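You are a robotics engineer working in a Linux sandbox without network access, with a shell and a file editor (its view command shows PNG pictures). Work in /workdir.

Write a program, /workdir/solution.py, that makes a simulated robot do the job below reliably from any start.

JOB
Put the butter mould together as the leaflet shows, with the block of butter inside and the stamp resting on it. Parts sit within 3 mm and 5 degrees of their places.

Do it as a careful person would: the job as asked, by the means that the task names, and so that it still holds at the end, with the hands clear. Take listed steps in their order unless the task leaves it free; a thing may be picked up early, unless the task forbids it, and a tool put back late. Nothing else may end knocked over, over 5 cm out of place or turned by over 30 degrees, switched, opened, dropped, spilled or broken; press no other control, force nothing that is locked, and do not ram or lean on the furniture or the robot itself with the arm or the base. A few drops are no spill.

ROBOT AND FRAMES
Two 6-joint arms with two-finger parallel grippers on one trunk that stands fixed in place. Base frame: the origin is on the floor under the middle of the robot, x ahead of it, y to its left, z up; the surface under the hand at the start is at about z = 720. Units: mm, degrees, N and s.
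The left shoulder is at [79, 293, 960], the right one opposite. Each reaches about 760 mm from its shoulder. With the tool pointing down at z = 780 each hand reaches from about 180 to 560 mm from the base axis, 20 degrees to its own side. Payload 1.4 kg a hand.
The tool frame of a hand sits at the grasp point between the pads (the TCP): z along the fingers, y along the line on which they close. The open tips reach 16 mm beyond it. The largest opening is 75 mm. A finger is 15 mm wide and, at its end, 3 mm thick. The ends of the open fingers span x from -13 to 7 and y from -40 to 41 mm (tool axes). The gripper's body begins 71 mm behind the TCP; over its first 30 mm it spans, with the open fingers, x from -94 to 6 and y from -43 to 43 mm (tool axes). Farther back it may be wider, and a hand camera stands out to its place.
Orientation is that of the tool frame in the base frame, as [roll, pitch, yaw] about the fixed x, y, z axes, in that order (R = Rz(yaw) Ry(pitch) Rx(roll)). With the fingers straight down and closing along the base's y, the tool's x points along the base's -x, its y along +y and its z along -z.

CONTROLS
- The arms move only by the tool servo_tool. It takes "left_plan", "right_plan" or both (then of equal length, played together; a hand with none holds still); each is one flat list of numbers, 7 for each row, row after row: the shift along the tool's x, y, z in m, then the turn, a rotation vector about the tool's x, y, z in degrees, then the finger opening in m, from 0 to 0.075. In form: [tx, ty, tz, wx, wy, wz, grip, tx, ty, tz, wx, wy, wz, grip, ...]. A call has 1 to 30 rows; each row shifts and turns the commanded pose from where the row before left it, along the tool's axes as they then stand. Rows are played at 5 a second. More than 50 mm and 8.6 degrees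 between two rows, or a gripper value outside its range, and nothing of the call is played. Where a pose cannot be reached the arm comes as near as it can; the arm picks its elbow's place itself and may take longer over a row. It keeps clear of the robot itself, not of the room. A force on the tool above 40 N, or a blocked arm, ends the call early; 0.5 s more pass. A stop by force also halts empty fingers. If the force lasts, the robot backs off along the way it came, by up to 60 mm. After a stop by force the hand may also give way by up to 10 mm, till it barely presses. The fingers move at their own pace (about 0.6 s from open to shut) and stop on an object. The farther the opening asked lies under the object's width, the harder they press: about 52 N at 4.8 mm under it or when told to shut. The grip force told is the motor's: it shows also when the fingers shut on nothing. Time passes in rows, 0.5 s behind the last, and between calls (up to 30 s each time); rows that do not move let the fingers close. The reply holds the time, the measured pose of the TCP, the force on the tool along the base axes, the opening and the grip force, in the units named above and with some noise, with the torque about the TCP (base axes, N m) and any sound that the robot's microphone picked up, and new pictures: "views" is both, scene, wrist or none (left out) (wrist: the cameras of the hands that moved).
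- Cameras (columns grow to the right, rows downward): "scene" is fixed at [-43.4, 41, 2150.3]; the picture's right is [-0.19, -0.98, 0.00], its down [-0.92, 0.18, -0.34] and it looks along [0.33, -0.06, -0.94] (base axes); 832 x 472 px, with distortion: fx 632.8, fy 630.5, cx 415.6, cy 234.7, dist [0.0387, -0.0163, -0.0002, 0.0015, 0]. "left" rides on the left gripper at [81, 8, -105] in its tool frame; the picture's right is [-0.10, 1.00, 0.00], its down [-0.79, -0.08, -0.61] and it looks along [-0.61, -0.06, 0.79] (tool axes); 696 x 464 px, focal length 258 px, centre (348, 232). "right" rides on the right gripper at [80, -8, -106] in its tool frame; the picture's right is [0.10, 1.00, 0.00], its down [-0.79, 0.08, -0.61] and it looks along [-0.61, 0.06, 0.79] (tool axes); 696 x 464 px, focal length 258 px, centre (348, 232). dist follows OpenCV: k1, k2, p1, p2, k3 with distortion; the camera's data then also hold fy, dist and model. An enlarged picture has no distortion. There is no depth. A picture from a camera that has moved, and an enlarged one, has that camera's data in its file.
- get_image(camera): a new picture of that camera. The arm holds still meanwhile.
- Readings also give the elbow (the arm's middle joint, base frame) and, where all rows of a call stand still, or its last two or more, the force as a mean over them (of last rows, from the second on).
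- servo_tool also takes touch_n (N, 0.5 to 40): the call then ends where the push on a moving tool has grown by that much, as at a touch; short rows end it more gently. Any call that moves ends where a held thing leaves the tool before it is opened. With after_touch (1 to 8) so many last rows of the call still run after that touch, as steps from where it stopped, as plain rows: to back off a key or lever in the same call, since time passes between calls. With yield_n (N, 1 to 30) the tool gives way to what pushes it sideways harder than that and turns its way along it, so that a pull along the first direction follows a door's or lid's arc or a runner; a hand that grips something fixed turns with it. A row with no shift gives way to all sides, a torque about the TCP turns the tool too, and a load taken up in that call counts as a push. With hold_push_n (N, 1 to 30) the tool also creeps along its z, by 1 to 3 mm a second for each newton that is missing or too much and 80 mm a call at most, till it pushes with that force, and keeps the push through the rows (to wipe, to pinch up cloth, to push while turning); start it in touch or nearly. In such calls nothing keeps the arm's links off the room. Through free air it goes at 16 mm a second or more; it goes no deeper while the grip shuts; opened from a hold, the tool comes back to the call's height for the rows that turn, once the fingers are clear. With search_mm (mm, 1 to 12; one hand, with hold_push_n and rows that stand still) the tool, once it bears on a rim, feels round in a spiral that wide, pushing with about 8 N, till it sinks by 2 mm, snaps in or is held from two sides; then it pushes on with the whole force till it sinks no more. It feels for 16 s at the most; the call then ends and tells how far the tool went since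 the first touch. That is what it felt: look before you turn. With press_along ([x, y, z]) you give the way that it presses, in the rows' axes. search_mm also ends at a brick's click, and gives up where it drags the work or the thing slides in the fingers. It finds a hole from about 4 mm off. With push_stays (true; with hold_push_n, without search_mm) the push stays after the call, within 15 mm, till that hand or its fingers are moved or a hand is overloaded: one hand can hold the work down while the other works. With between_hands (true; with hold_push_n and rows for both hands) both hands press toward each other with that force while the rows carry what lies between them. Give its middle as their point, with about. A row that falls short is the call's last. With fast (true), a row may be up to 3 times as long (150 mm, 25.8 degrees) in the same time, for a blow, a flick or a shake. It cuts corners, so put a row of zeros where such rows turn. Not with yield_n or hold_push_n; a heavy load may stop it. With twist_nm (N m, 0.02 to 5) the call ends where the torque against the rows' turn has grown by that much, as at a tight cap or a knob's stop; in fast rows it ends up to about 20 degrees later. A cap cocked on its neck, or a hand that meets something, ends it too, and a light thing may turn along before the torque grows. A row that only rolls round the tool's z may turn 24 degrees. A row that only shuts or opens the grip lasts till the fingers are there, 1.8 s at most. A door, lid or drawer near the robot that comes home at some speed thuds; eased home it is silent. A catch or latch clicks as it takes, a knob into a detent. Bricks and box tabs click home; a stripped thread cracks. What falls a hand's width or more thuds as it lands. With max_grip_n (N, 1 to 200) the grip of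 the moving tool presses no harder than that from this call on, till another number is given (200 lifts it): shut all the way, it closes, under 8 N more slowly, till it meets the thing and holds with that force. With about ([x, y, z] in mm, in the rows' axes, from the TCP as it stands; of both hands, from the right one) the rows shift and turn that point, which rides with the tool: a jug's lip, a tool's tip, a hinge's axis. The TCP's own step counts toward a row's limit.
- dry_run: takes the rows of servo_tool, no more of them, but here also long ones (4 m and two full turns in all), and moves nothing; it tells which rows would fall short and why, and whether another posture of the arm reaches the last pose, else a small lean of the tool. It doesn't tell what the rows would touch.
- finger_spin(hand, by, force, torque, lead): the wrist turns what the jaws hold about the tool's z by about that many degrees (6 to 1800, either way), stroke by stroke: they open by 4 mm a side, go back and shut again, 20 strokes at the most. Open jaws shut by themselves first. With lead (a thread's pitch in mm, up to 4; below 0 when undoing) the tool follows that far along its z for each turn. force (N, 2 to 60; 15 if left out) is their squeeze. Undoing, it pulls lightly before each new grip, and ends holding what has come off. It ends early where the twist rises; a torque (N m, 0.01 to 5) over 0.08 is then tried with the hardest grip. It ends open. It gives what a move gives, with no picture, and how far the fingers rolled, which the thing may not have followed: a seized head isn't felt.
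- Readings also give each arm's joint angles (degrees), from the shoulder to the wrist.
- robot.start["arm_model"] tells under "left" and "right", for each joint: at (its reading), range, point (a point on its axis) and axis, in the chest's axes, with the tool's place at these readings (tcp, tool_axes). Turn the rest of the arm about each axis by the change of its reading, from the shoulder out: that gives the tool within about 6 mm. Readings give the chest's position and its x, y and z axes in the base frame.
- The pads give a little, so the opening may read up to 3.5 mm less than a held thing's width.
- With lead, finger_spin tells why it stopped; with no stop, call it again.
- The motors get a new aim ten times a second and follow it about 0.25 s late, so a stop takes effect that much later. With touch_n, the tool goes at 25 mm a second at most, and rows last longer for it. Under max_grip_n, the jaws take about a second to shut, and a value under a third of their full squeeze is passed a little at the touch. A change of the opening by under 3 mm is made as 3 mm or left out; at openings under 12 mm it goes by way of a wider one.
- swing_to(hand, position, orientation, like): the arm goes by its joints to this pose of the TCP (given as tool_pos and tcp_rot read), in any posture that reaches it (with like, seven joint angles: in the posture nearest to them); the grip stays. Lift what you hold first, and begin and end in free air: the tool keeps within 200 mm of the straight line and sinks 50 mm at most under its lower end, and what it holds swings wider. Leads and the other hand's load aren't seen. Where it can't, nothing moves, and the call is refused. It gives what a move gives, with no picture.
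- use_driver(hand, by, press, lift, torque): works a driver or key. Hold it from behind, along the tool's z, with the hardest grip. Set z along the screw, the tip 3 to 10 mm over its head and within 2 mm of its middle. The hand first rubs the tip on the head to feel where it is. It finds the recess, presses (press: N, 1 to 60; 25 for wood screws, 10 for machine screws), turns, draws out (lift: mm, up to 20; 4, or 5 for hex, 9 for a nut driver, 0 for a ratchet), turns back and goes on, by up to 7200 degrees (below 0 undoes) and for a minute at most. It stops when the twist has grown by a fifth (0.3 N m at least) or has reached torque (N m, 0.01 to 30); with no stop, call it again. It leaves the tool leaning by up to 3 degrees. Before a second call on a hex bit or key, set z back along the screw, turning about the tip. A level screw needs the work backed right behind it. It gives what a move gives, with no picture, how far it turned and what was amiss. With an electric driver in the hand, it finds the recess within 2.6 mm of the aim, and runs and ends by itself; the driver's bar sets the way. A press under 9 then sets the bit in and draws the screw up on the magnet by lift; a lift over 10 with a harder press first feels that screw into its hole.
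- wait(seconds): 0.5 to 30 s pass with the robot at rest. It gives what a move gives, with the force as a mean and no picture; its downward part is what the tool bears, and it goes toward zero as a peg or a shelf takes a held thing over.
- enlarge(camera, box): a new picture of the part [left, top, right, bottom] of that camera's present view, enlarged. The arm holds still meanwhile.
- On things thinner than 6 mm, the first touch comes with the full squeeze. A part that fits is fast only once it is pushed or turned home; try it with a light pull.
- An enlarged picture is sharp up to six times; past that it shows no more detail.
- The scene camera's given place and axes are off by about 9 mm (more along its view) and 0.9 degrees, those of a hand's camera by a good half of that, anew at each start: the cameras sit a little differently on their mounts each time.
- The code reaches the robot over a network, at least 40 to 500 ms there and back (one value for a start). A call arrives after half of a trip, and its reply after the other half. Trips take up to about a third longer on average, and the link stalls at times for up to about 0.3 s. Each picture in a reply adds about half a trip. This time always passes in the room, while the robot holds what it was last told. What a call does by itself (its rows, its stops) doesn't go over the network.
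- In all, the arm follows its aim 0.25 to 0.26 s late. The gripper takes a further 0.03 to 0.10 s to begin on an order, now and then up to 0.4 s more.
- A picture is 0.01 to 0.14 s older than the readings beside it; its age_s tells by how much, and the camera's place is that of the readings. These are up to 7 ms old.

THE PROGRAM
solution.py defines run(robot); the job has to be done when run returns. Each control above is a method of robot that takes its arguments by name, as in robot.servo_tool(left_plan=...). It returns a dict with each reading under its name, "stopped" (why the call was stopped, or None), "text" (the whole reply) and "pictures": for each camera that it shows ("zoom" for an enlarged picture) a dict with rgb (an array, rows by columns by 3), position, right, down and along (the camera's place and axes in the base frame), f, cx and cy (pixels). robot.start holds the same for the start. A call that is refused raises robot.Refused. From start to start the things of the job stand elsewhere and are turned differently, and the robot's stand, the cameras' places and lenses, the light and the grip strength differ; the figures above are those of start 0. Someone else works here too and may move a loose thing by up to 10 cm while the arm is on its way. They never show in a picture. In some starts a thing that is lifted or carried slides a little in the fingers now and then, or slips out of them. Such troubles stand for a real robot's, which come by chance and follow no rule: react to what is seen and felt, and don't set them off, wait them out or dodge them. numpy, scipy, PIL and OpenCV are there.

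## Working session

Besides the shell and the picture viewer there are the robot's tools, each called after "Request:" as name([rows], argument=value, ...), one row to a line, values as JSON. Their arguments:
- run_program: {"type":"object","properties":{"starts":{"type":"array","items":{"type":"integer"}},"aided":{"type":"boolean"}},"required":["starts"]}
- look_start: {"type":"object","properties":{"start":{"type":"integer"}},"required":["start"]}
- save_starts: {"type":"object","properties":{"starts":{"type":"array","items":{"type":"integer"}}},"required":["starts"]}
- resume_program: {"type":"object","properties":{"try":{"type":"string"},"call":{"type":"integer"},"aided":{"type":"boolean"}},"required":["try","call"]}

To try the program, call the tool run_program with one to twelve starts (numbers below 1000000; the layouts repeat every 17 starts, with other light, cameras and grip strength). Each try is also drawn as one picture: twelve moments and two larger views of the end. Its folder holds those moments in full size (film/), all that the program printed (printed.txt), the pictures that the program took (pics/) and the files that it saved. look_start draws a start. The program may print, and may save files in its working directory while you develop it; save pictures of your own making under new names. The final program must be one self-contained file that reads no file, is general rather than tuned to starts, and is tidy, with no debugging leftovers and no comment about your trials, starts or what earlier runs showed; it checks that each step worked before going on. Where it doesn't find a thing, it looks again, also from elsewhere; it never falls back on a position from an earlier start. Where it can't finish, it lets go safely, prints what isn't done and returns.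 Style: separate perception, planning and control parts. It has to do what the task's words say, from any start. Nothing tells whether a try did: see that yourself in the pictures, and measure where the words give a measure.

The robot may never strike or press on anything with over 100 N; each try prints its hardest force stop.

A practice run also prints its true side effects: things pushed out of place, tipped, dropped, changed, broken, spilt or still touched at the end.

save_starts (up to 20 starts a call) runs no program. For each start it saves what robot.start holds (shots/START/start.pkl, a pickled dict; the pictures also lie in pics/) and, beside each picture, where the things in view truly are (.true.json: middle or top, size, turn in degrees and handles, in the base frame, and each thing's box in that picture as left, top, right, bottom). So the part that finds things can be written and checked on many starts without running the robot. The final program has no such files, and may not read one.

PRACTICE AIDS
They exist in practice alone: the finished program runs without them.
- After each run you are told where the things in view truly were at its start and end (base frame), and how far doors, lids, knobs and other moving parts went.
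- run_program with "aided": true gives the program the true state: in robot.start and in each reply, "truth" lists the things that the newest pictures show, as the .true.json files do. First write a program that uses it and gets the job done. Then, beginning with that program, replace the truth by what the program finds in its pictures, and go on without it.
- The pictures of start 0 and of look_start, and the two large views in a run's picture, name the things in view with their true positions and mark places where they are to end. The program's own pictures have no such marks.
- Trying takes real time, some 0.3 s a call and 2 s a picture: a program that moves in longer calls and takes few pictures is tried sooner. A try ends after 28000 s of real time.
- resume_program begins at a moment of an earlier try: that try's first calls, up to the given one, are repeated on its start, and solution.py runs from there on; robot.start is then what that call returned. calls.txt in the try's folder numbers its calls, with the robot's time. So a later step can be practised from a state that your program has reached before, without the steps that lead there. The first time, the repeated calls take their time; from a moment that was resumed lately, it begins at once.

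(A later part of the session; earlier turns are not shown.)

View /tmp/m.png

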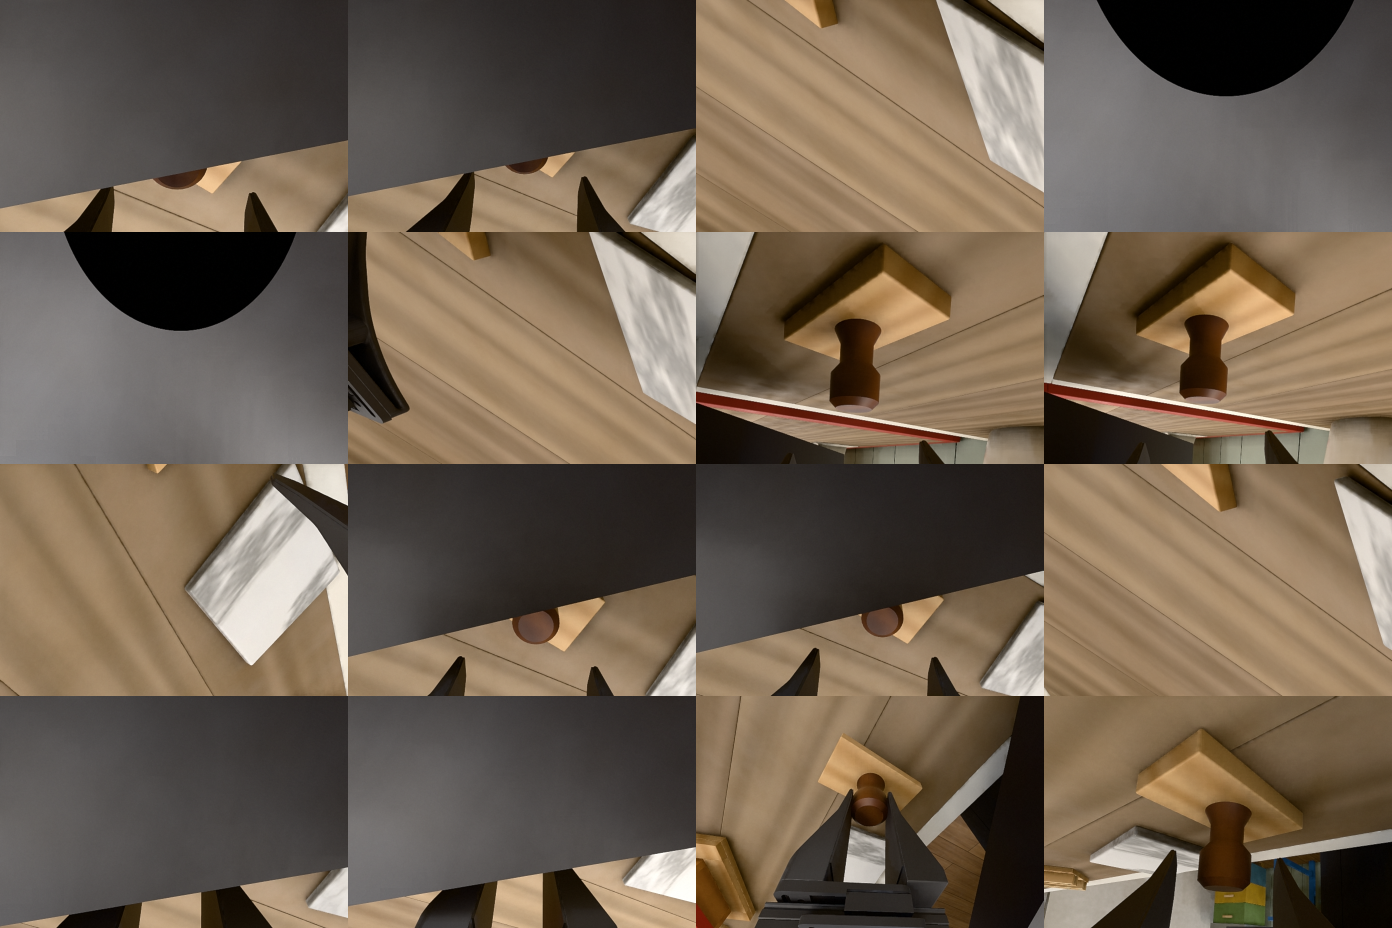

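```bash
cd /workdir && cat src/25_room.py src/60_routes.py src/62_plan.py
```

```text
TABLE_SOLID = (np.eye(4), np.array([box(4000, 4000, (0, TABLE))]))
TRUNK_SOLID = (np.eye(4), np.array([box((-250, 160), 870, (0, 855)), box((-250, 80), 330, (0, 1500)),
                                    box((-20, 120), (240, 360), (0, 1010)), box((-20, 120), (-360, -240), (0, 1010))]))


def placed_balls(frames, balls):
    centres = apply(frames, balls[..., :3])
    return np.concatenate([centres, np.broadcast_to(balls[..., 3:], centres.shape[:-1] + (1,))], axis=-1)


def hand_balls(tools, openings):
    apart = np.multiply.outer(np.multiply.outer(openings, HAND_BALL_SIDES / 2), (0, 1, 0, 0))
    return placed_balls(tools, HAND_BALLS + apart)


def arm_balls(linkage, joints, opening):
    *links, _, tools = linkage.frames(joints)
    return np.concatenate([hand_balls(tools, opening)] + [placed_balls(*pair) for pair in zip(links, LINK_BALLS)], axis=-2)


def clearance(balls, solids, enough=60.0):
    """For each set of balls, the gap to the nearest solid. A solid is a pose and its boxes."""
    flat = balls.reshape(-1, 4)
    gaps = np.full(len(flat), enough)
    for frame, boxes in solids:
        local = apply(inverse(frame), flat[:, :3])
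        beyond = np.maximum(boxes[:, 0].min(axis=0) - local, local - boxes[:, 1].max(axis=0)).max(axis=1)
        near = np.flatnonzero(beyond - flat[:, 3] < gaps)
        gaps[near] = np.minimum(gaps[near], box_distance(boxes, local[near]) - flat[near, 3])
    return gaps.reshape(balls.shape[:-1]).min(axis=-1, initial=enough)
# ----------------------------------------------------------------------------
# Planning
# ----------------------------------------------------------------------------

# An idle arm waits at its post, from where its camera watches the work. From the lookouts it searches.
POST = np.array([-33.5, 6, 97.5, 78, 65, -31.5])
LOOKOUTS = np.array([(10, 15, 92, 70, 90, 0), (45, 15, 92, 70, 90, 0), (25, 40, 55, 60, 90, 0), (-15, 15, 92, 70, 90, 0.0)])


def other(side):
    return "left" if side == "right" else "right"


class Router:
    """Finds ways for an arm through the room. It works in true joint angles and moves nothing."""

    def __init__(self, world):
        self.world = world

    def within_reach(self, side, tools, spare=2.0):
        """The joint angles for some tool poses, or the nearest that the arm can take."""
        linkage = self.world.hands[side].linkage
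        return np.clip(linkage.inverse(tools, spare), linkage.LOW, linkage.HIGH)

    def _with_load(self, side, tools, balls):
        """Adds the balls that fill a hand's load."""
        loads = [placed_balls(tools @ load.link.value, load.shape.balls) for load in self.world.borne_by(self.world.hands[side])]
        return np.concatenate([balls] + loads, axis=-2)

    def _balls(self, side, tools):
        return self._with_load(side, tools, hand_balls(tools, self.world.hands[side].width))

    def gaps(self, side, joints):
        """The room round an arm and its load in some postures."""
        hand = self.world.hands[side]
        tools = hand.linkage.forward(joints)
        whole = self._with_load(side, tools, arm_balls(hand.linkage, joints, hand.width))
        return np.min([clearance(self._balls(side, tools), [TRUNK_SOLID]),
                       clearance(whole, self.world.hands[other(side)].solids(), 85) - 25,
                       clearance(whole, [TABLE_SOLID] + self.world.solids(self.world.borne_by(hand)))], axis=0)

    def _is_clear(self, side, path, distance):
        """Whether a path keeps a distance; it may begin and end close to things."""
        joints = np.vstack([np.linspace(a, b, 2 + int(np.abs(b - a).max() / 2)) for a, b in zip(path, path[1:])])
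        gaps, points = self.gaps(side, joints), self.world.hands[side].linkage.forward(joints)[:, :3, 3]
        needed = [gaps[end] - 2 + 0.25 * np.linalg.norm(points - points[end], axis=1) for end in (0, -1)]
        return bool((gaps >= np.minimum(np.minimum(*needed), distance)).all())

    def _arches(self, side, ends):
        """Pairs of postures over two poses of the tool, from low to high."""
        balls = self._balls(side, ends)
        lowest = (balls[..., 2] - balls[..., 3]).min(axis=1) - TABLE
        return [list(self.within_reach(side, shift(z=np.maximum(height - lowest, 0)) @ ends, 8.0))
                for height in (90, 115, 145, 190, 250)]

    def route(self, side, goal):
        """Joint targets that lead to `goal` over everything on the table, or None. The hand may have to back off first."""
        hand, rng = self.world.hands[side], self.world.rng
        if self.gaps(side, goal) < 2:
            return None
        ends = hand.linkage.forward([hand.joints, goal])
        backed = ends @ shift(z=(-40, 0))
        detours = self._arches(side, ends) + [[self.within_reach(side, backed[0])] + vias for vias in self._arches(side, backed)]
        for pick in rng.integers(1, len(detours), 40):
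            *first, last = detours[pick]
            middle = (first[-1] + last) / 2 + rng.normal(size=6) * (10, 15, 20, 20, 20, 10)
            detours.append(first + [np.clip(middle, hand.linkage.LOW + 3, hand.linkage.HIGH - 3), last])
        return next((vias + [goal] for distance in (25, 10) for vias in detours
                     if self._is_clear(side, [hand.joints] + vias + [goal], distance)), None)
# The ways in which one hand can hold a thing: the tool's pose on it before and after the fingers shut.
Holds = collections.namedtuple("Holds", "taken held width cost")
# A thing's move by one hand to a seat (in the base's frame) or else to a place; unless held, it is shoved. The place is
# on the table, or in the air if the other hand's carry is the sequel.
Carry = collections.namedtuple("Carry", "cost thing side taken held width seat place sequel", defaults=[None] * 8)
NO_WAY = Carry(np.inf)
# A held part's pose, one of its points, and the force with which that is to push; pose and force in the base's frame.
Step = collections.namedtuple("Step", "place point force")


def cost_of(carry):
    return carry.cost


def cheapest(carries):
    return min(carries, key=cost_of, default=NO_WAY)


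def dearer(carry, extra):
    return carry._replace(cost=carry.cost + extra)


def penalty(margin, least, ample):
    """Nothing for an ample margin, 4 for the least that will do, and no way below it."""
    return np.where(margin < least, np.inf, 4 * (np.maximum(ample - margin, 0) / (ample - least)) ** 2)


def reach_cost(linkage, tools, rise):
    """How near its limits an arm is at some poses, and `rise` mm above them."""
    return penalty(np.minimum(*(linkage.margin(linkage.inverse(shift(z=z) @ tools)) for z in (0, rise))), 4, 24)


def is_steep(tools):
    return tools[..., 2, 2] < -0.45


def slide_path(start, end):
    return np.array([between(start, end, fraction) for fraction in np.linspace(0, 1, 7)[1:]])


def hover(tool, share=1.0):
    """The pose from which a hand comes down to a grasp, or one that is a share of the way there."""
    return shift(z=30 * share) @ tool @ shift(z=-45 * share)


def set_downs(kind):
    """The poses in which a part can be let go on the table."""
    return [*kind.rests] + [grounded(kind.shape, turn("x", angle)) for angle in (kind.sway, -kind.sway) if angle]


def pushed_places(part, frame, travel):
    """Where a part gets to as the origin of a frame on its side is pushed along x. It swings round that point."""
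    x, y, _ = apply(inverse(frame) @ part.pose, part.shape.middle)
    ease = math.hypot(x, y) / (x * x + y * y + (np.ptp(part.shape.corners, axis=0) ** 2).sum() / 15)
    swing = 2 * np.arctan(math.tan(math.atan2(y, x) / 2) * np.exp(ease * travel)) - math.atan2(y, x)
    return frame @ shift(travel) @ turn("z", np.degrees(swing)) @ inverse(frame) @ part.pose


def release_opening(width):
    return np.minimum(width + 9, FULL_OPENING)


@functools.cache
def seat_costs(kind, index):
    """How cramped the hand is in the mould with each grasp: an array for each pose of one seat."""
    fit = kind.fit
    earlier = [(seat[0], step.shape.solid) for step in STEPS[:STEPS.index(kind)] for seat in step.fit.seats]
    others = [(seat[0], kind.shape.solid) for seat in fit.seats if seat is not fit.seats[index]]
    mould = [(np.eye(4), BASE.shape.solid)] + earlier + others
    return [penalty(clearance(hand_balls(shift(z=fit.drop) @ seat @ kind.grasps.tools[:, 0],
                                         release_opening(kind.grasps.width)), mould), 0.5, 5) for seat in fit.seats[index]]


def entry_steps(fit, seat, signs):
    """The steps by which a part goes into a seat with the given corner first."""
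    outward, steps = np.r_[signs, 1], []
    corner = outward * np.r_[fit.corner, 0]
    for place, (pitch, roll, yaw), push in fit.entry:
        lean = turn("z", yaw) @ turn("y", signs[0] * pitch) @ turn("x", -signs[1] * roll)
        steps.append(Step(seat @ shift(*corner + outward * place) @ lean @ shift(*-corner),
                          corner * (pitch > 0), seat[:3, :3] @ (outward * push)))
    return steps


def lowering_steps(fit, seat, height, last, stuck):
    """The steps that take a part from a height over its seat towards the last height; one that is stuck is rocked."""
    goal = max(height - (4 if stuck else fit.stride), last)
    press = fit.press * (1.5 if stuck else 1 if goal == last else 0.3)
    rows = [(min(height + 10, fit.rim - 4), turn("z", angle), 0) for angle in (3.5, -3.5) if stuck]
    rows += [(goal, turn(axis, angle), press) for axis in "xy" for angle in (2, -2) if stuck] + [(goal, np.eye(4), press)]
    return [Step(shift(z=z) @ seat @ rock, np.zeros(3), (0, 0, -force)) for z, rock, force in rows]


class Planner:
    """Chooses what to carry next, how to hold it and where to put it. It moves nothing."""

    LIFT = 26.0                 # how far a thing is lifted straight up
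    DETOUR = 9.0                # the cost of an extra carry
    RAKE = 12.0                 # how far the fingers are open to shove a part
    HANDY = shift(400)          # the middle of where the hands work best
    MEETING = (400, 0, 910)     # about where they pass a part from one to the other
    HOPELESS = 30.0             # the cost put on a part that has no way into the mould yet

    def __init__(self, world):
        self.world, self.failed, self.homes = world, [], {}

    def _obstacles(self, without):
        return [TABLE_SOLID, TRUNK_SOLID] + self.world.solids(without)

    # Holding

    def discourage(self, carry):
        """Makes grasps like one that has failed less likely to be chosen again."""
        self.failed.append(carry)

    @staticmethod
    def _room_cost(tools, openings, solids):
        """How cramped an open hand is at some poses, and over them."""
        costs = penalty(clearance(hand_balls(tools, openings), solids, 6.0), 1, 6)
        free = np.isfinite(costs)
        costs[free] += penalty(clearance(hand_balls(hover(tools[free]), openings[free]), solids, 24.0), 10, 24)
        return costs

    def _takes(self, thing, mover=None, place=None, without=()):
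        """The holds of each hand on a thing: where it lies, or with `mover` (itself or its rack) put at a place."""
        grasps, moving = thing.kind.grasps, [mover] + self.world.borne_by(mover) if mover else []
        change = place @ inverse(mover.pose) if mover else np.eye(4)
        solids = self._obstacles(moving + list(without)) + [(change @ one.pose, one.shape.solid) for one in moving]
        choices = grasps.tools[:, :1] if mover is thing else grasps.tools
        tools = change @ thing.pose @ choices
        reach = {side: reach_cost(hand.linkage, tools, self.LIFT) for side, hand in self.world.hands.items()}
        costs = np.add.outer(grasps.cost, ROLL_COSTS[:tools.shape[1]])
        usable = np.nonzero(np.isfinite(np.minimum(*reach.values())))
        costs[usable] += self._room_cost(tools[usable], np.minimum(grasps.width[usable[0]] + thing.kind.play, FULL_OPENING), solids)
        takes = {}
        for side in reach:
            total = costs + reach[side]
            for carry in self.failed:
                if carry.thing is thing and carry.side == side:
                    total += 2 * np.exp(-3 * ((choices - carry.taken)[..., :3, :3] ** 2).sum(axis=(2, 3)))
            takes[side] = Holds(choices[np.arange(len(total)), total.argmin(axis=1)], choices[:, 0], grasps.width, total.min(axis=1))
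        return takes

    def lift(self, part):
        """How far a part has to rise to be clear of whatever it lies in."""
        rises = self.LIFT + np.arange(0, 70, 5)
        balls = placed_balls(shift(z=rises) @ part.pose, part.shape.balls)
        above = clearance(balls, self._obstacles([part]), 6.0)
        return rises[above.argmax()]

    @staticmethod
    def _present_hold(thing):
        hand, tool = thing.parent, inverse(thing.link.value)[None]
        return {hand.name: Holds(tool, tool, np.array([hand.width]), np.zeros(1))}

    def _deliver(self, thing, takes, place, rise, cramped, obstacles, room):
        """The best of some holds for bringing a thing down to a pose from `rise` mm above it."""
        carries = []
        for side, holds in takes.items():
            usable = np.flatnonzero(np.isfinite(holds.cost + cramped) & is_steep(place @ holds.held))
            costs = (holds.cost + cramped)[usable]
            costs = costs + reach_cost(self.world.hands[side].linkage, place @ holds.held[usable], rise)
            order = np.argsort(costs)[:min(12, np.isfinite(costs).sum())]
            balls = hand_balls(place @ holds.held[usable[order]], release_opening(holds.width[usable[order]]))
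            costs = costs[order] + penalty(clearance(balls, obstacles, room[1]), *room)
            carries += [Carry(cost, thing, side, holds.taken[i], holds.held[i], holds.width[i])
                        for cost, i in zip(costs, usable[order])]
        return cheapest(carries)

    # Into the mould

    def _to_mould(self, part, takes, seats, base_place):
        fit = part.kind.fit
        obstacles = self._obstacles([part] + self.world.family(self.world.base))
        return cheapest(self._deliver(part, takes, base_place @ shift(z=fit.drop) @ seat, fit.rim + 6 - fit.drop,
                                      cramped, obstacles, (6.0, 22.0))._replace(seat=seat)
                        for index in seats for seat, cramped in zip(fit.seats[index], seat_costs(part.kind, index)))

    def _straight_in(self, parts):
        """The best first carry of some like parts into the mould, with a thought for the one that then remains."""
        seats, base, options = self.world.open_seats(parts[0].kind), self.world.base.pose, []
        for first in parts:
            takes = self._takes(first)
            later = [(part, self._takes(part, without=[first])) for part in parts if part is not first]
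            for seat in seats:
                carry = self._to_mould(first, takes, [seat], base)
                rest = sum(min(self._to_mould(*pair, set(seats) - {seat}, base).cost, self.HOPELESS) for pair in later)
< truncated lines 287-300 >
... sorted((way for way in ways if np.isfinite(way[0])), key=lambda way: way[0])

    def release_height(self, part, seat):
        """How far above its seat a held part has to be let go, for the fingers to have room to open."""
        heights = part.kind.fit.drop * np.linspace(0.8, 1.4, 25)
        tools = self.world.base.pose @ shift(z=heights) @ seat @ inverse(part.link.value)
        return heights[clearance(hand_balls(tools, release_opening(part.parent.width)), self._obstacles([part]), 2.5).argmax()]

    # From hand to hand

    def _meeting_cost(self, carry):
        """How cramped two arms are, among things and with each other, as a part passes from one to the other."""
        part, sequel, obstacles = carry.thing, carry.sequel, self._obstacles([carry.thing])
        giver, taker = (self.world.hands[one.side].linkage for one in (carry, sequel))
        giving, taking, opening = carry.place @ carry.held, carry.place @ sequel.taken, sequel.width + part.kind.play
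        apart = clearance(arm_balls(taker, taker.inverse(np.array([taking, hover(taking)])), opening),
                          arm_solids(giver, giver.inverse(giving), FULL_OPENING))
        offered = np.vstack([hand_balls(giving, FULL_OPENING), placed_balls(carry.place, part.shape.balls)])
        return (penalty(apart.min(), 30, 55) + penalty(clearance(offered, obstacles), 25, 50)
                + self._room_cost(taking[None], opening[None], obstacles + [(carry.place, part.shape.solid)])[0])

    def _hand_overs(self, part, side, holds, count=40000):
        """Carries by one hand to poses in the air, from where the other takes a part on into the mould."""
        world, seats, grasps = self.world, self.world.open_seats(part.kind), part.kind.grasps
        seconds = Holds(grasps.tools[:, 0], grasps.tools[:, 0], grasps.width, grasps.cost)
        sequels = [self._to_mould(part, {other(side): seconds._replace(cost=only_one)}, seats, world.base.pose)
                   for only_one in np.where(np.eye(len(grasps.cost)), grasps.cost, np.inf)]
        places = pose(Rotation.random(count, world.rng).as_matrix(), world.rng.normal(self.MEETING, (50, 80, 30), (count, 3)))
        costs, picks = np.zeros(count), []
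        for name, each in ((side, holds), (other(side), seconds._replace(cost=np.array(list(map(cost_of, sequels)))))):
            picks.append(world.rng.choice(np.argsort(each.cost)[:np.clip(np.isfinite(each.cost).sum(), 1, 60)], count))
            costs += each.cost[picks[-1]] + reach_cost(world.hands[name].linkage, places @ each.held[picks[-1]], self.LIFT)
        for best in np.argsort(costs)[:min(300, np.isfinite(costs).sum())]:
            first, second = picks[0][best], picks[1][best]
            carry = Carry(costs[best], part, side, holds.taken[first], holds.held[first], holds.width[first],
                          place=places[best], sequel=sequels[second])
            yield dearer(carry, self._meeting_cost(carry))

    def _hand_over(self, part, takes):
        """The best carry from hand to hand. Only a side board is long enough; on its end it would stand less safely."""
        if part.kind is not SIDE_BOARD:
            return NO_WAY
        return dearer(cheapest(carry for pair in takes.items() for carry in self._hand_overs(part, *pair)), -self.DETOUR / 2)

    # Onto the table

    def _on_table(self, thing, places, share=0.8):
        """Which of some places keep a share of a thing, about its middle, on the known part of the table."""
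        edges = ConvexHull(self.world.ground[:, :2]).equations
        core = share * thing.shape.corners + (1 - share) * thing.shape.middle
        return in_batches(lambda batch: (apply(batch, core)[..., :2] @ edges[:, :2].T < -edges[:, 2]).all(axis=(1, 2)), places)

    def _free_places(self, thing, places):
        """Those of some places where a thing, with what stands in it, has room on the table."""
        members = [(np.eye(4), thing.shape)] + [(one.link.value, one.shape) for one in self.world.borne_by(thing)]
        balls = np.vstack([placed_balls(place, shape.balls) for place, shape in members])
        solids, places = self.world.solids([thing] + self.world.borne_by(thing)), places[self._on_table(thing, places)]
        if thing.kind.fit:
            return places[in_batches(lambda batch: clearance(placed_balls(batch, balls), solids, 25.0), places) > 20][:500]
        least = min(8, clearance(placed_balls(thing.pose, balls), solids) - 2)
        places = places[clearance(placed_balls(places, balls), solids, 15.0) > least + 4][:400]
        paths = (slide_path(thing.pose, place) for place in places)
        return [path[-1] for path in paths if clearance(placed_balls(path, balls), solids, 10.0).min() > least]

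    def _places_round(self, place, spread, count=1500):
        x, y, yaw = self.world.rng.normal(size=(3, count)) * np.c_[list(spread)]
        return shift(place[0, 3] + x, place[1, 3] + y, TABLE) @ turn("z", heading(place) + yaw)

    def _resting_places(self, rests):
        places = self._places_round(self.HANDY, (110, 200, 180), 6000)
        return places @ np.array(rests)[self.world.rng.integers(-len(rests), len(rests), len(places)).clip(0)]

    def _to_table(self, thing, takes, place):
        obstacles = self._obstacles([thing] + self.world.borne_by(thing))
        carry = self._deliver(thing, takes, place, self.LIFT, 0.0, obstacles, (1.0, 8.0))
        effort = offset(place, thing.pose) @ ((1 / 300, 0) if thing.kind.fit else (1 / 50, 1 / 30))
        return dearer(carry._replace(place=place), effort)

    def _slide(self, thing, outlook, home=None):
        """The best slide of a thing along the table, given the cost of what would follow from each place."""
        places = self._places_round(thing.pose, (65, 65, 25)) if home is None else self._places_round(home, (12, 12, 5), 80)
        takes, best = self._takes(thing), NO_WAY
        for carry in sorted((self._to_table(thing, takes, place) for place in self._free_places(thing, places)), key=cost_of):
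            if carry.cost < best.cost:
                best = cheapest([best, dearer(carry, outlook(carry.place))])
        return best

    def _outlooks(self, part, places):
        """What a part's way into the mould would cost from each of some places, by way of the others if need be."""
        def options(place):
            takes = self._takes(part, part, place)
            direct = self._to_mould(part, takes, self.world.open_seats(part.kind), self.world.base.pose)
            holding = [holds.cost for holds in takes.values()]
            return direct.cost, holding, np.where(is_steep(place @ part.kind.grasps.tools[:, 0]), holding, np.inf)

        costs, taking, leaving = map(np.array, zip(*map(options, places)))
        for _ in range(3):
            in_hand = self.DETOUR + (leaving + costs[:, None, None]).min(axis=0)
            costs = np.minimum(costs, (taking + in_hand).min(axis=(1, 2)))
        return np.minimum(costs, 3 * self.HOPELESS)

    def _regrasp(self, part, takes, rests):
        """A carry to a place on the table from which a part can be taken anew."""
        places = self._free_places(part, self._resting_places(rests))
        if not len(places) or not any(np.isfinite(holds.cost).any() for holds in takes.values()):
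            return NO_WAY
        return cheapest(dearer(self._to_table(part, takes, place), outlook)
                        for place, outlook in zip(places, self._outlooks(part, places)))

    # Shoving

    def _pokes(self, part, hand, count=10000):
        """Random poses of a hand just off a part's sides: frames on the part with x along the push, the poses, their costs."""
        rng, (points, normals) = self.world.rng, part.shape.surface(count, self.world.rng)
        inward = -normals @ part.pose[:3, :3].T
        points, inward = (each[np.abs(inward[:, 2]) < 0.7][:count // 5] for each in (apply(part.pose, points), inward))
        slant, back, lean, sway, twist = rng.uniform((-30, 10, -30, -25, -120), (30, 30, 70, 25, 120), (len(points), 5)).T
        frames = shift(*points.T) @ turn("z", bearing(inward) + slant)
        tools = (turn("z", bearing(points - hand.linkage.root)) @ turn("x", sway) @ turn("y", -lean) @ turn("z", twist)
                 @ DOWN @ shift(*-TIP))
        tools[:, :3, 3] += (frames @ shift(-back))[:, :3, 3]
        balls = hand_balls(tools, self.RAKE)[:, :len(FINGER_BALLS)]
        tools[:, 2, 3] += points[:, 2] - 6 - (balls[..., 2] - balls[..., 3]).min(axis=1)
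        costs = reach_cost(hand.linkage, tools, self.LIFT) + (lean / 45) ** 2
        near = np.flatnonzero(np.isfinite(costs))[:count // 20]
        costs = costs[near] + self._room_cost(tools[near], np.full(len(near), self.RAKE), self._obstacles([]))
        return frames[near], tools[near], costs

    def _shoves(self, part, hand, count=1200):
        """Pushes of random length by one hand: the carries, and where the part would come to rest. A rack may go along."""
        racks = [one for one in self.world.known() if one.root.kind in RACKS and one is not part]
        fixed, yielding = self.world.solids([part] + racks) + [TRUNK_SOLID], [one.solid for one in racks]
        pokes = [poke for _ in range(10) for poke in zip(*self._pokes(part, hand)) if np.isfinite(poke[2])]
        for frame, tool, cost in (8 * pokes)[:count]:
            travel = np.linspace(0, self.world.rng.uniform(45, 170), 8)
            moves, places = frame @ shift(travel) @ inverse(frame), pushed_places(part, frame, np.maximum(travel - 15, 0))
            swing, rest = offset(places[-1], places[0])[1], lying_pose(part.kind, places[-1])
            if swing > 50 or not self._on_table(part, rest[None], 0.3)[0]:
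                continue
            gaps, rack_gaps = (clearance(placed_balls(places, part.shape.balls), solids, 2.0) for solids in (fixed, yielding))
            cost += (penalty(clearance(hand_balls(moves @ tool, self.RAKE), fixed + yielding, 8.0).min(), 1, 8)
                     + reach_cost(hand.linkage, moves[-1] @ tool, self.LIFT) + 2 * penalty(gaps.min() - gaps[0], -7, 0)
                     + travel[-1] * (1 + 3 * np.mean(np.minimum.accumulate(rack_gaps) < rack_gaps[0] - 4)) / 100
                     + swing / 40 + self._awkwardness(part, rest))
            yield Carry(cost, part, hand.name, inverse(part.pose) @ tool, width=self.RAKE, place=moves[-1] @ part.pose), rest

    def _shove(self, part):
        """A push with the fingertips that brings a part which no hand can take to where one can."""
        options = [option for hand in self.world.hands.values() for option in self._shoves(part, hand)]
        return cheapest(dearer(carry, min(self.DETOUR, *(holds.cost.min() / 2 for holds in self._takes(part, part, rest).values())))
                        for carry, rest in sorted(options, key=lambda option: option[0].cost)[:200])

    def _awkwardness(self, part, place):
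        """How hemmed in and how far off a part would lie at a place."""
        room = clearance(placed_balls(place, part.shape.balls), self.world.solids([part]), 20.0)
        return (20 - max(room, -4)) / 5 + np.linalg.norm(apply(place, part.shape.middle)[:2] - self.HANDY[:2, 3]) / 25

    # What comes next

    def _base_slide(self):
        """A slide of the empty base to where the hands can work on it much better, if there is one."""
        base, parts = self.world.base, [part for kind in STEPS for part in self.world.all(kind)]
        takes = {part: {side: holds._replace(cost=np.minimum(holds.cost, self.DETOUR + 4 + part.kind.grasps.cost))
                        for side, holds in self._takes(part).items()} for part in parts}

        def outlook(place):
            return sum(min(self.HOPELESS, *(self._to_mould(part, takes[part], [seat], place).cost for part in self.world.all(kind)))
                       for kind in STEPS for seat in range(len(kind.fit.seats)))

        as_it_is = outlook(base.pose)
        slide = self._slide(base, outlook) if as_it_is > 2 * self.DETOUR else NO_WAY
        return slide if slide.cost + self.DETOUR < as_it_is else None

    def _after_sliding(self, part, place):
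        """What a part's carry into the mould would cost with its rack at a place."""
        seats = self.world.open_seats(part.kind)
        return self._to_mould(part, self._takes(part, part.root, place), seats, self.world.base.pose).cost

    def _towards_mould(self, parts):
        """A carry into the mould; where that is hard, a slide of the part's rack, a change of hold or a shove."""
        direct, detours = self._straight_in(parts), []
        if direct.cost < self.DETOUR + 2:
            return direct
        for part in parts:
            takes = self._takes(part)
            detours += [self._regrasp(part, takes, set_downs(part.kind)), self._hand_over(part, takes)]
            if part.root.kind in RACKS:
                detours.append(self._slide(part.root, functools.partial(self._after_sliding, part)))
        detour = cheapest(detours)
        if not np.isfinite(min(direct.cost, detour.cost)):
            detour = cheapest(map(self._shove, parts))
        if direct.cost <= detour.cost + self.DETOUR / 2:
            return direct
        for thing in self.world.known_near(detour.thing) if detour.held is None else [detour.thing]:
            if thing.kind in RACKS:
                self.homes.setdefault(thing, thing.pose)
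        return detour

    def _homeward(self):
        """A slide that puts a rack back where it stood, if one is off its place."""
        for rack, home in self.homes.items():
            if (offset(rack.pose, home) > (30, 18)).any():
                return self._slide(rack, lambda place: offset(place, home) @ (1 / 3, 1 / 2), home)
        return None

    def next_carry(self):
        """The next carry towards the finished job; None when nothing is left to do."""
        parts = self.world.loose_parts()
        if not parts:
            return self._homeward()
        slide = None if self.world.borne_by(self.world.base) else self._base_slide()
        return slide or self._towards_mould([part for part in parts if part.kind is parts[0].kind])

    def onward(self, part, may_seat):
        """Where to take a part that is still in a hand: to a seat if it may and can go there, else to the table."""
        may_seat = may_seat and part.kind is self.world.loose_parts()[0].kind
        seats = [seat for index in self.world.open_seats(part.kind) for seat in part.kind.fit.seats[index]]
        ways = [Carry(cost, part, part.parent.name, seat=seat) for seat in seats for cost, _ in self.entries(part, seat)]
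        if ways and may_seat:
            return cheapest(ways)
        hold = self._present_hold(part)
        askew = self._regrasp(part, hold, [grounded(part.shape, DOWN @ part.link.value)])
        return cheapest([self._regrasp(part, hold, set_downs(part.kind)), dearer(askew, 4 * self.HOPELESS),
                         self._hand_over(part, hold) if may_seat else NO_WAY])
```

```bash
cd /workdir && cat src/00_head.py src/10_geometry.py; cat dev/t_plan.py
```

```text
"""Puts the butter mould together in the leaflet's order: side boards, end boards, hoop, butter, stamp.

Perception finds the things by their colours and fits their edges to the pictures. One estimate holds the things, the
cameras and the errors of the arms' joints together, so a hand is placed by what is seen and not by its readings.
Planning chooses the next carry, the hand, the grasp and the way there. Control drives the arms and checks each step.
When a step goes wrong, the job looks again and plans anew. Units are mm, degrees and N; a pose is a 4 x 4 matrix.
"""

import collections
import dataclasses
import functools
import itertools
import math

import cv2
import numpy as np
from scipy.spatial import ConvexHull
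from scipy.spatial.transform import Rotation
# ----------------------------------------------------------------------------
# Geometry
# ----------------------------------------------------------------------------

def in_batches(function, items, size=1000):
    """A function's values for a long array, worked out a piece at a time to spare memory."""
    return np.concatenate([function(items[first:first + size]) for first in range(0, max(len(items), 1), size)])


def pose(rotation=np.eye(3), position=(0, 0, 0)):
    """A 4 x 4 rigid transform, or an array of them."""
    matrix = np.zeros(np.broadcast_shapes(np.shape(rotation)[:-2], np.shape(position)[:-1]) + (4, 4))
    matrix[..., :3, :3], matrix[..., :3, 3], matrix[..., 3, 3] = rotation, position, 1
    return matrix


def shift(x=0.0, y=0.0, z=0.0):
    return pose(position=np.stack(np.broadcast_arrays(x, y, z), axis=-1))


def turn(axis, degrees):
    """A turn about the x, y or z axis."""
    i, j = {"x": (1, 2), "y": (2, 0), "z": (0, 1)}[axis]
    cos, sin = np.cos(np.radians(degrees)), np.sin(np.radians(degrees))
    matrix = np.broadcast_to(np.eye(4), np.shape(degrees) + (4, 4)).copy()
    matrix[..., i, i], matrix[..., i, j], matrix[..., j, i], matrix[..., j, j] = cos, -sin, sin, cos
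    return matrix


def inverse(matrix):
    back = np.swapaxes(matrix[..., :3, :3], -1, -2)
    return pose(back, -(back @ matrix[..., :3, 3:])[..., 0])


def apply(matrix, points):
    origin = matrix[..., :3, 3] if matrix.ndim == 2 else matrix[..., None, :3, 3]
    return np.asarray(points, float) @ np.swapaxes(matrix[..., :3, :3], -1, -2) + origin


def from_twist(twist):
    """The transform of a shift (mm) and a rotation vector (degrees)."""
    return pose(cv2.Rodrigues(np.radians(np.asarray(twist[3:], float)))[0], twist[:3])


def to_twist(matrix):
    return np.r_[matrix[:3, 3], Rotation.from_matrix(matrix[:3, :3]).as_rotvec(degrees=True)]


def adjoint(matrix):
    """Carries small twists from the frame `matrix` to the frame it is given in."""
    x, y, z = np.radians(matrix[:3, 3])
    result = np.zeros((6, 6))
    result[:3, :3] = result[3:, 3:] = matrix[:3, :3]
    result[:3, 3:] = np.array([[0, -z, y], [z, 0, -x], [-y, x, 0]]) @ matrix[:3, :3]
    return result


def between(start, end, fraction):
    return start @ from_twist(to_twist(inverse(start) @ end) * fraction)


def offset(place, home):
    """How far (mm) and by how many degrees one place lies off another."""
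    twist = to_twist(inverse(home) @ place)
    return np.array([np.linalg.norm(twist[:3]), np.linalg.norm(twist[3:])])


def bearing(vectors):
    return np.degrees(np.arctan2(vectors[..., 1], vectors[..., 0]))


def heading(matrix):
    return bearing(matrix[:3, 0])


def tilt(matrix):
    return math.degrees(math.acos(np.clip(matrix[2, 2], -1, 1)))


def box(x, y, z):
    """A box from its three (low, high) ranges; a single number is a centred width."""
    return np.array([(-r / 2, r / 2) if np.isscalar(r) else sorted(r) for r in (x, y, z)], float).T


def box_corners(boxes):
    picks = np.array(list(itertools.product((0, 1), repeat=3)))
    return np.asarray(boxes)[..., picks, [0, 1, 2]]


def box_distance(boxes, points):
    """The distance of each point from the nearest box (negative inside)."""
    beyond = np.maximum(boxes[:, 0] - points[:, None], points[:, None] - boxes[:, 1])
    outside = np.linalg.norm(np.maximum(beyond, 0), axis=2)
    return (outside + np.minimum(beyond.max(axis=2), 0)).min(axis=1)


def fill_with_balls(boxes):
    """Balls (x, y, z, radius) that fill some boxes."""
    balls = []
    for low, high in boxes:
        radius = (high - low).min() / 2
        spans = [np.linspace(a + radius, b - radius, 1 + math.ceil((b - a - 2 * radius) / max(1.5 * radius, 14)))
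                 for a, b in zip(low, high)]
        balls += [centre + (radius,) for centre in itertools.product(*spans)]
    return np.array(balls)


def first_hits(boxes, eye, points):
    """What share of each sight line from `eye` to `points` lies in front of all boxes."""
    step = points - eye
    step[np.abs(step) < 1e-9] = 1e-9
    ends = (boxes - eye)[None] / step[:, None, None]
    enter, leave = ends.min(axis=2).max(axis=2), ends.max(axis=2).min(axis=2)
    return np.where((enter < leave) & (leave > 0), enter, 1.0).min(axis=1, initial=1.0)
from offline import *
def seed(w,truth):
    T=lambda t,z,dy=0:shift(t['centre'][0],t['centre'][1],z)@turn('z',t['yaw']+dy)
    by=collections.defaultdict(list)
    for t in truth: by[t['name']].append(t)
    for kind in (BASE,HOOP,STAMP,SLAB,BUTTER):
        for t in by[NAMES[kind.name]][:1]: w.put(w.all(kind)[0],None,T(t,t['centre'][2]-23 if kind is BUTTER else 720),LYING)
def describe(c):
    if c.thing is None: return 'NO WAY'
    s='%s/%s %.1f'%(c.thing.name[:5],c.side[0],c.cost)
    if c.place is not None: s+=' -> TABLE(%.0f,%.0f,%.0f d%.0f/%.0f)'%(c.place[0,3],c.place[1,3],heading(c.place),*offset(c.place,c.thing.pose))
    return s
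import os
def why(r,side,goal):
    w=r.world; hand=w.hands[side]; *links,_,tools=hand.linkage.frames(goal); balls=r._balls(side,tools)
    L=[placed_balls(*p) for p in zip(links,LINK_BALLS)]; S=w.hands[other(side)].solids()
    ends=hand.linkage.forward([hand.joints,goal]); b=r._balls(side,ends); low=(b[...,2]-b[...,3]).min(1)-TABLE
    for H in (90,145,250):
        path=[hand.joints]+list(r.within_reach(side,shift(z=np.maximum(H-low,0))@ends,8.0))+[goal]
        J=np.vstack([np.linspace(a,b,6) for a,b in zip(path,path[1:])]); print(H,r.gaps(side,J).round(),hand.linkage.forward(J)[::3,:3,3].round().tolist())
    return '(trunk %.0f, partner hand %.0f links %s, tool %s)'%(clearance(balls,[TRUNK_SOLID]),clearance(balls,S,200),[round(float(clearance(l,S,200))) for l in L],tools[:3,3].round())
if os.environ.get("NOSLIDE"): Planner._base_slide=lambda s:None
for n in map(int,sys.argv[1:]):
    R,arms,w,cal=parked(n); w.survey()
    for th in w.lost():
        if th.kind is SHORT_RACK: t=[t for t in LAYOUTS[n%17] if t['name']=='short board rack'][0]; w.put(th,None,shift(*t['centre'][:2],720)@turn('z',t['yaw']),LYING)
    w.note_ground(); P=Planner(w); r=Router(w); o=[]; t0=time.time()
    for h in w.hands.values(): h.link.reading=POST-h.link.value
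    for _ in range(14):
        t=time.time(); c=P.next_carry()
        if c is None: break
        o.append(describe(c)+('[%.0fs]'%(time.time()-t) if time.time()-t>3 else ''))
        if c.thing is None: break
        h=w.hands[c.side]; w.hands[other(c.side)].link.reading=POST-w.hands[other(c.side)].link.value
        h.width=min(75,c.width+c.thing.kind.play)
        if r.route(c.side,r.within_reach(c.side,shift(z=30)@c.thing.pose@c.taken@shift(z=-45))) is None: o[-1]+=' NOROUTE1'+why(r,c.side,r.within_reach(c.side,shift(z=30)@c.thing.pose@c.taken@shift(z=-45)))
        h.link.reading=r.within_reach(c.side,shift(z=26)@c.thing.pose@c.taken)-h.link.value; h.width=c.width
        w.put(c.thing,h,inverse(c.held),c.thing.kind.hold)
        if c.seat is not None:
            if r.route(c.side,r.within_reach(c.side,w.base.pose@shift(z=c.thing.kind.fit.rim+32)@c.seat@c.held)) is None: o[-1]+=' NOROUTE2'
            E=P.entries(c.thing,c.seat); o[-1]+=' e%d:%.1f'%(len(E),E[0][0] if E else 99)
            h.link.reading=r.within_reach(c.side,shift(z=22)@w.base.pose@shift(z=c.thing.kind.fit.drop)@c.seat@c.held@shift(z=-25))-h.link.value
            w.put_in_seat(c.thing,c.seat)
        else:
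            w.put(c.thing,None,c.place,LYING); h.link.reading=r.within_reach(c.side,shift(z=22)@c.place@c.held@shift(z=-25))-h.link.value
    print(n%17,' | '.join(o),'%.0fs'%(time.time()-t0),flush=True)
```

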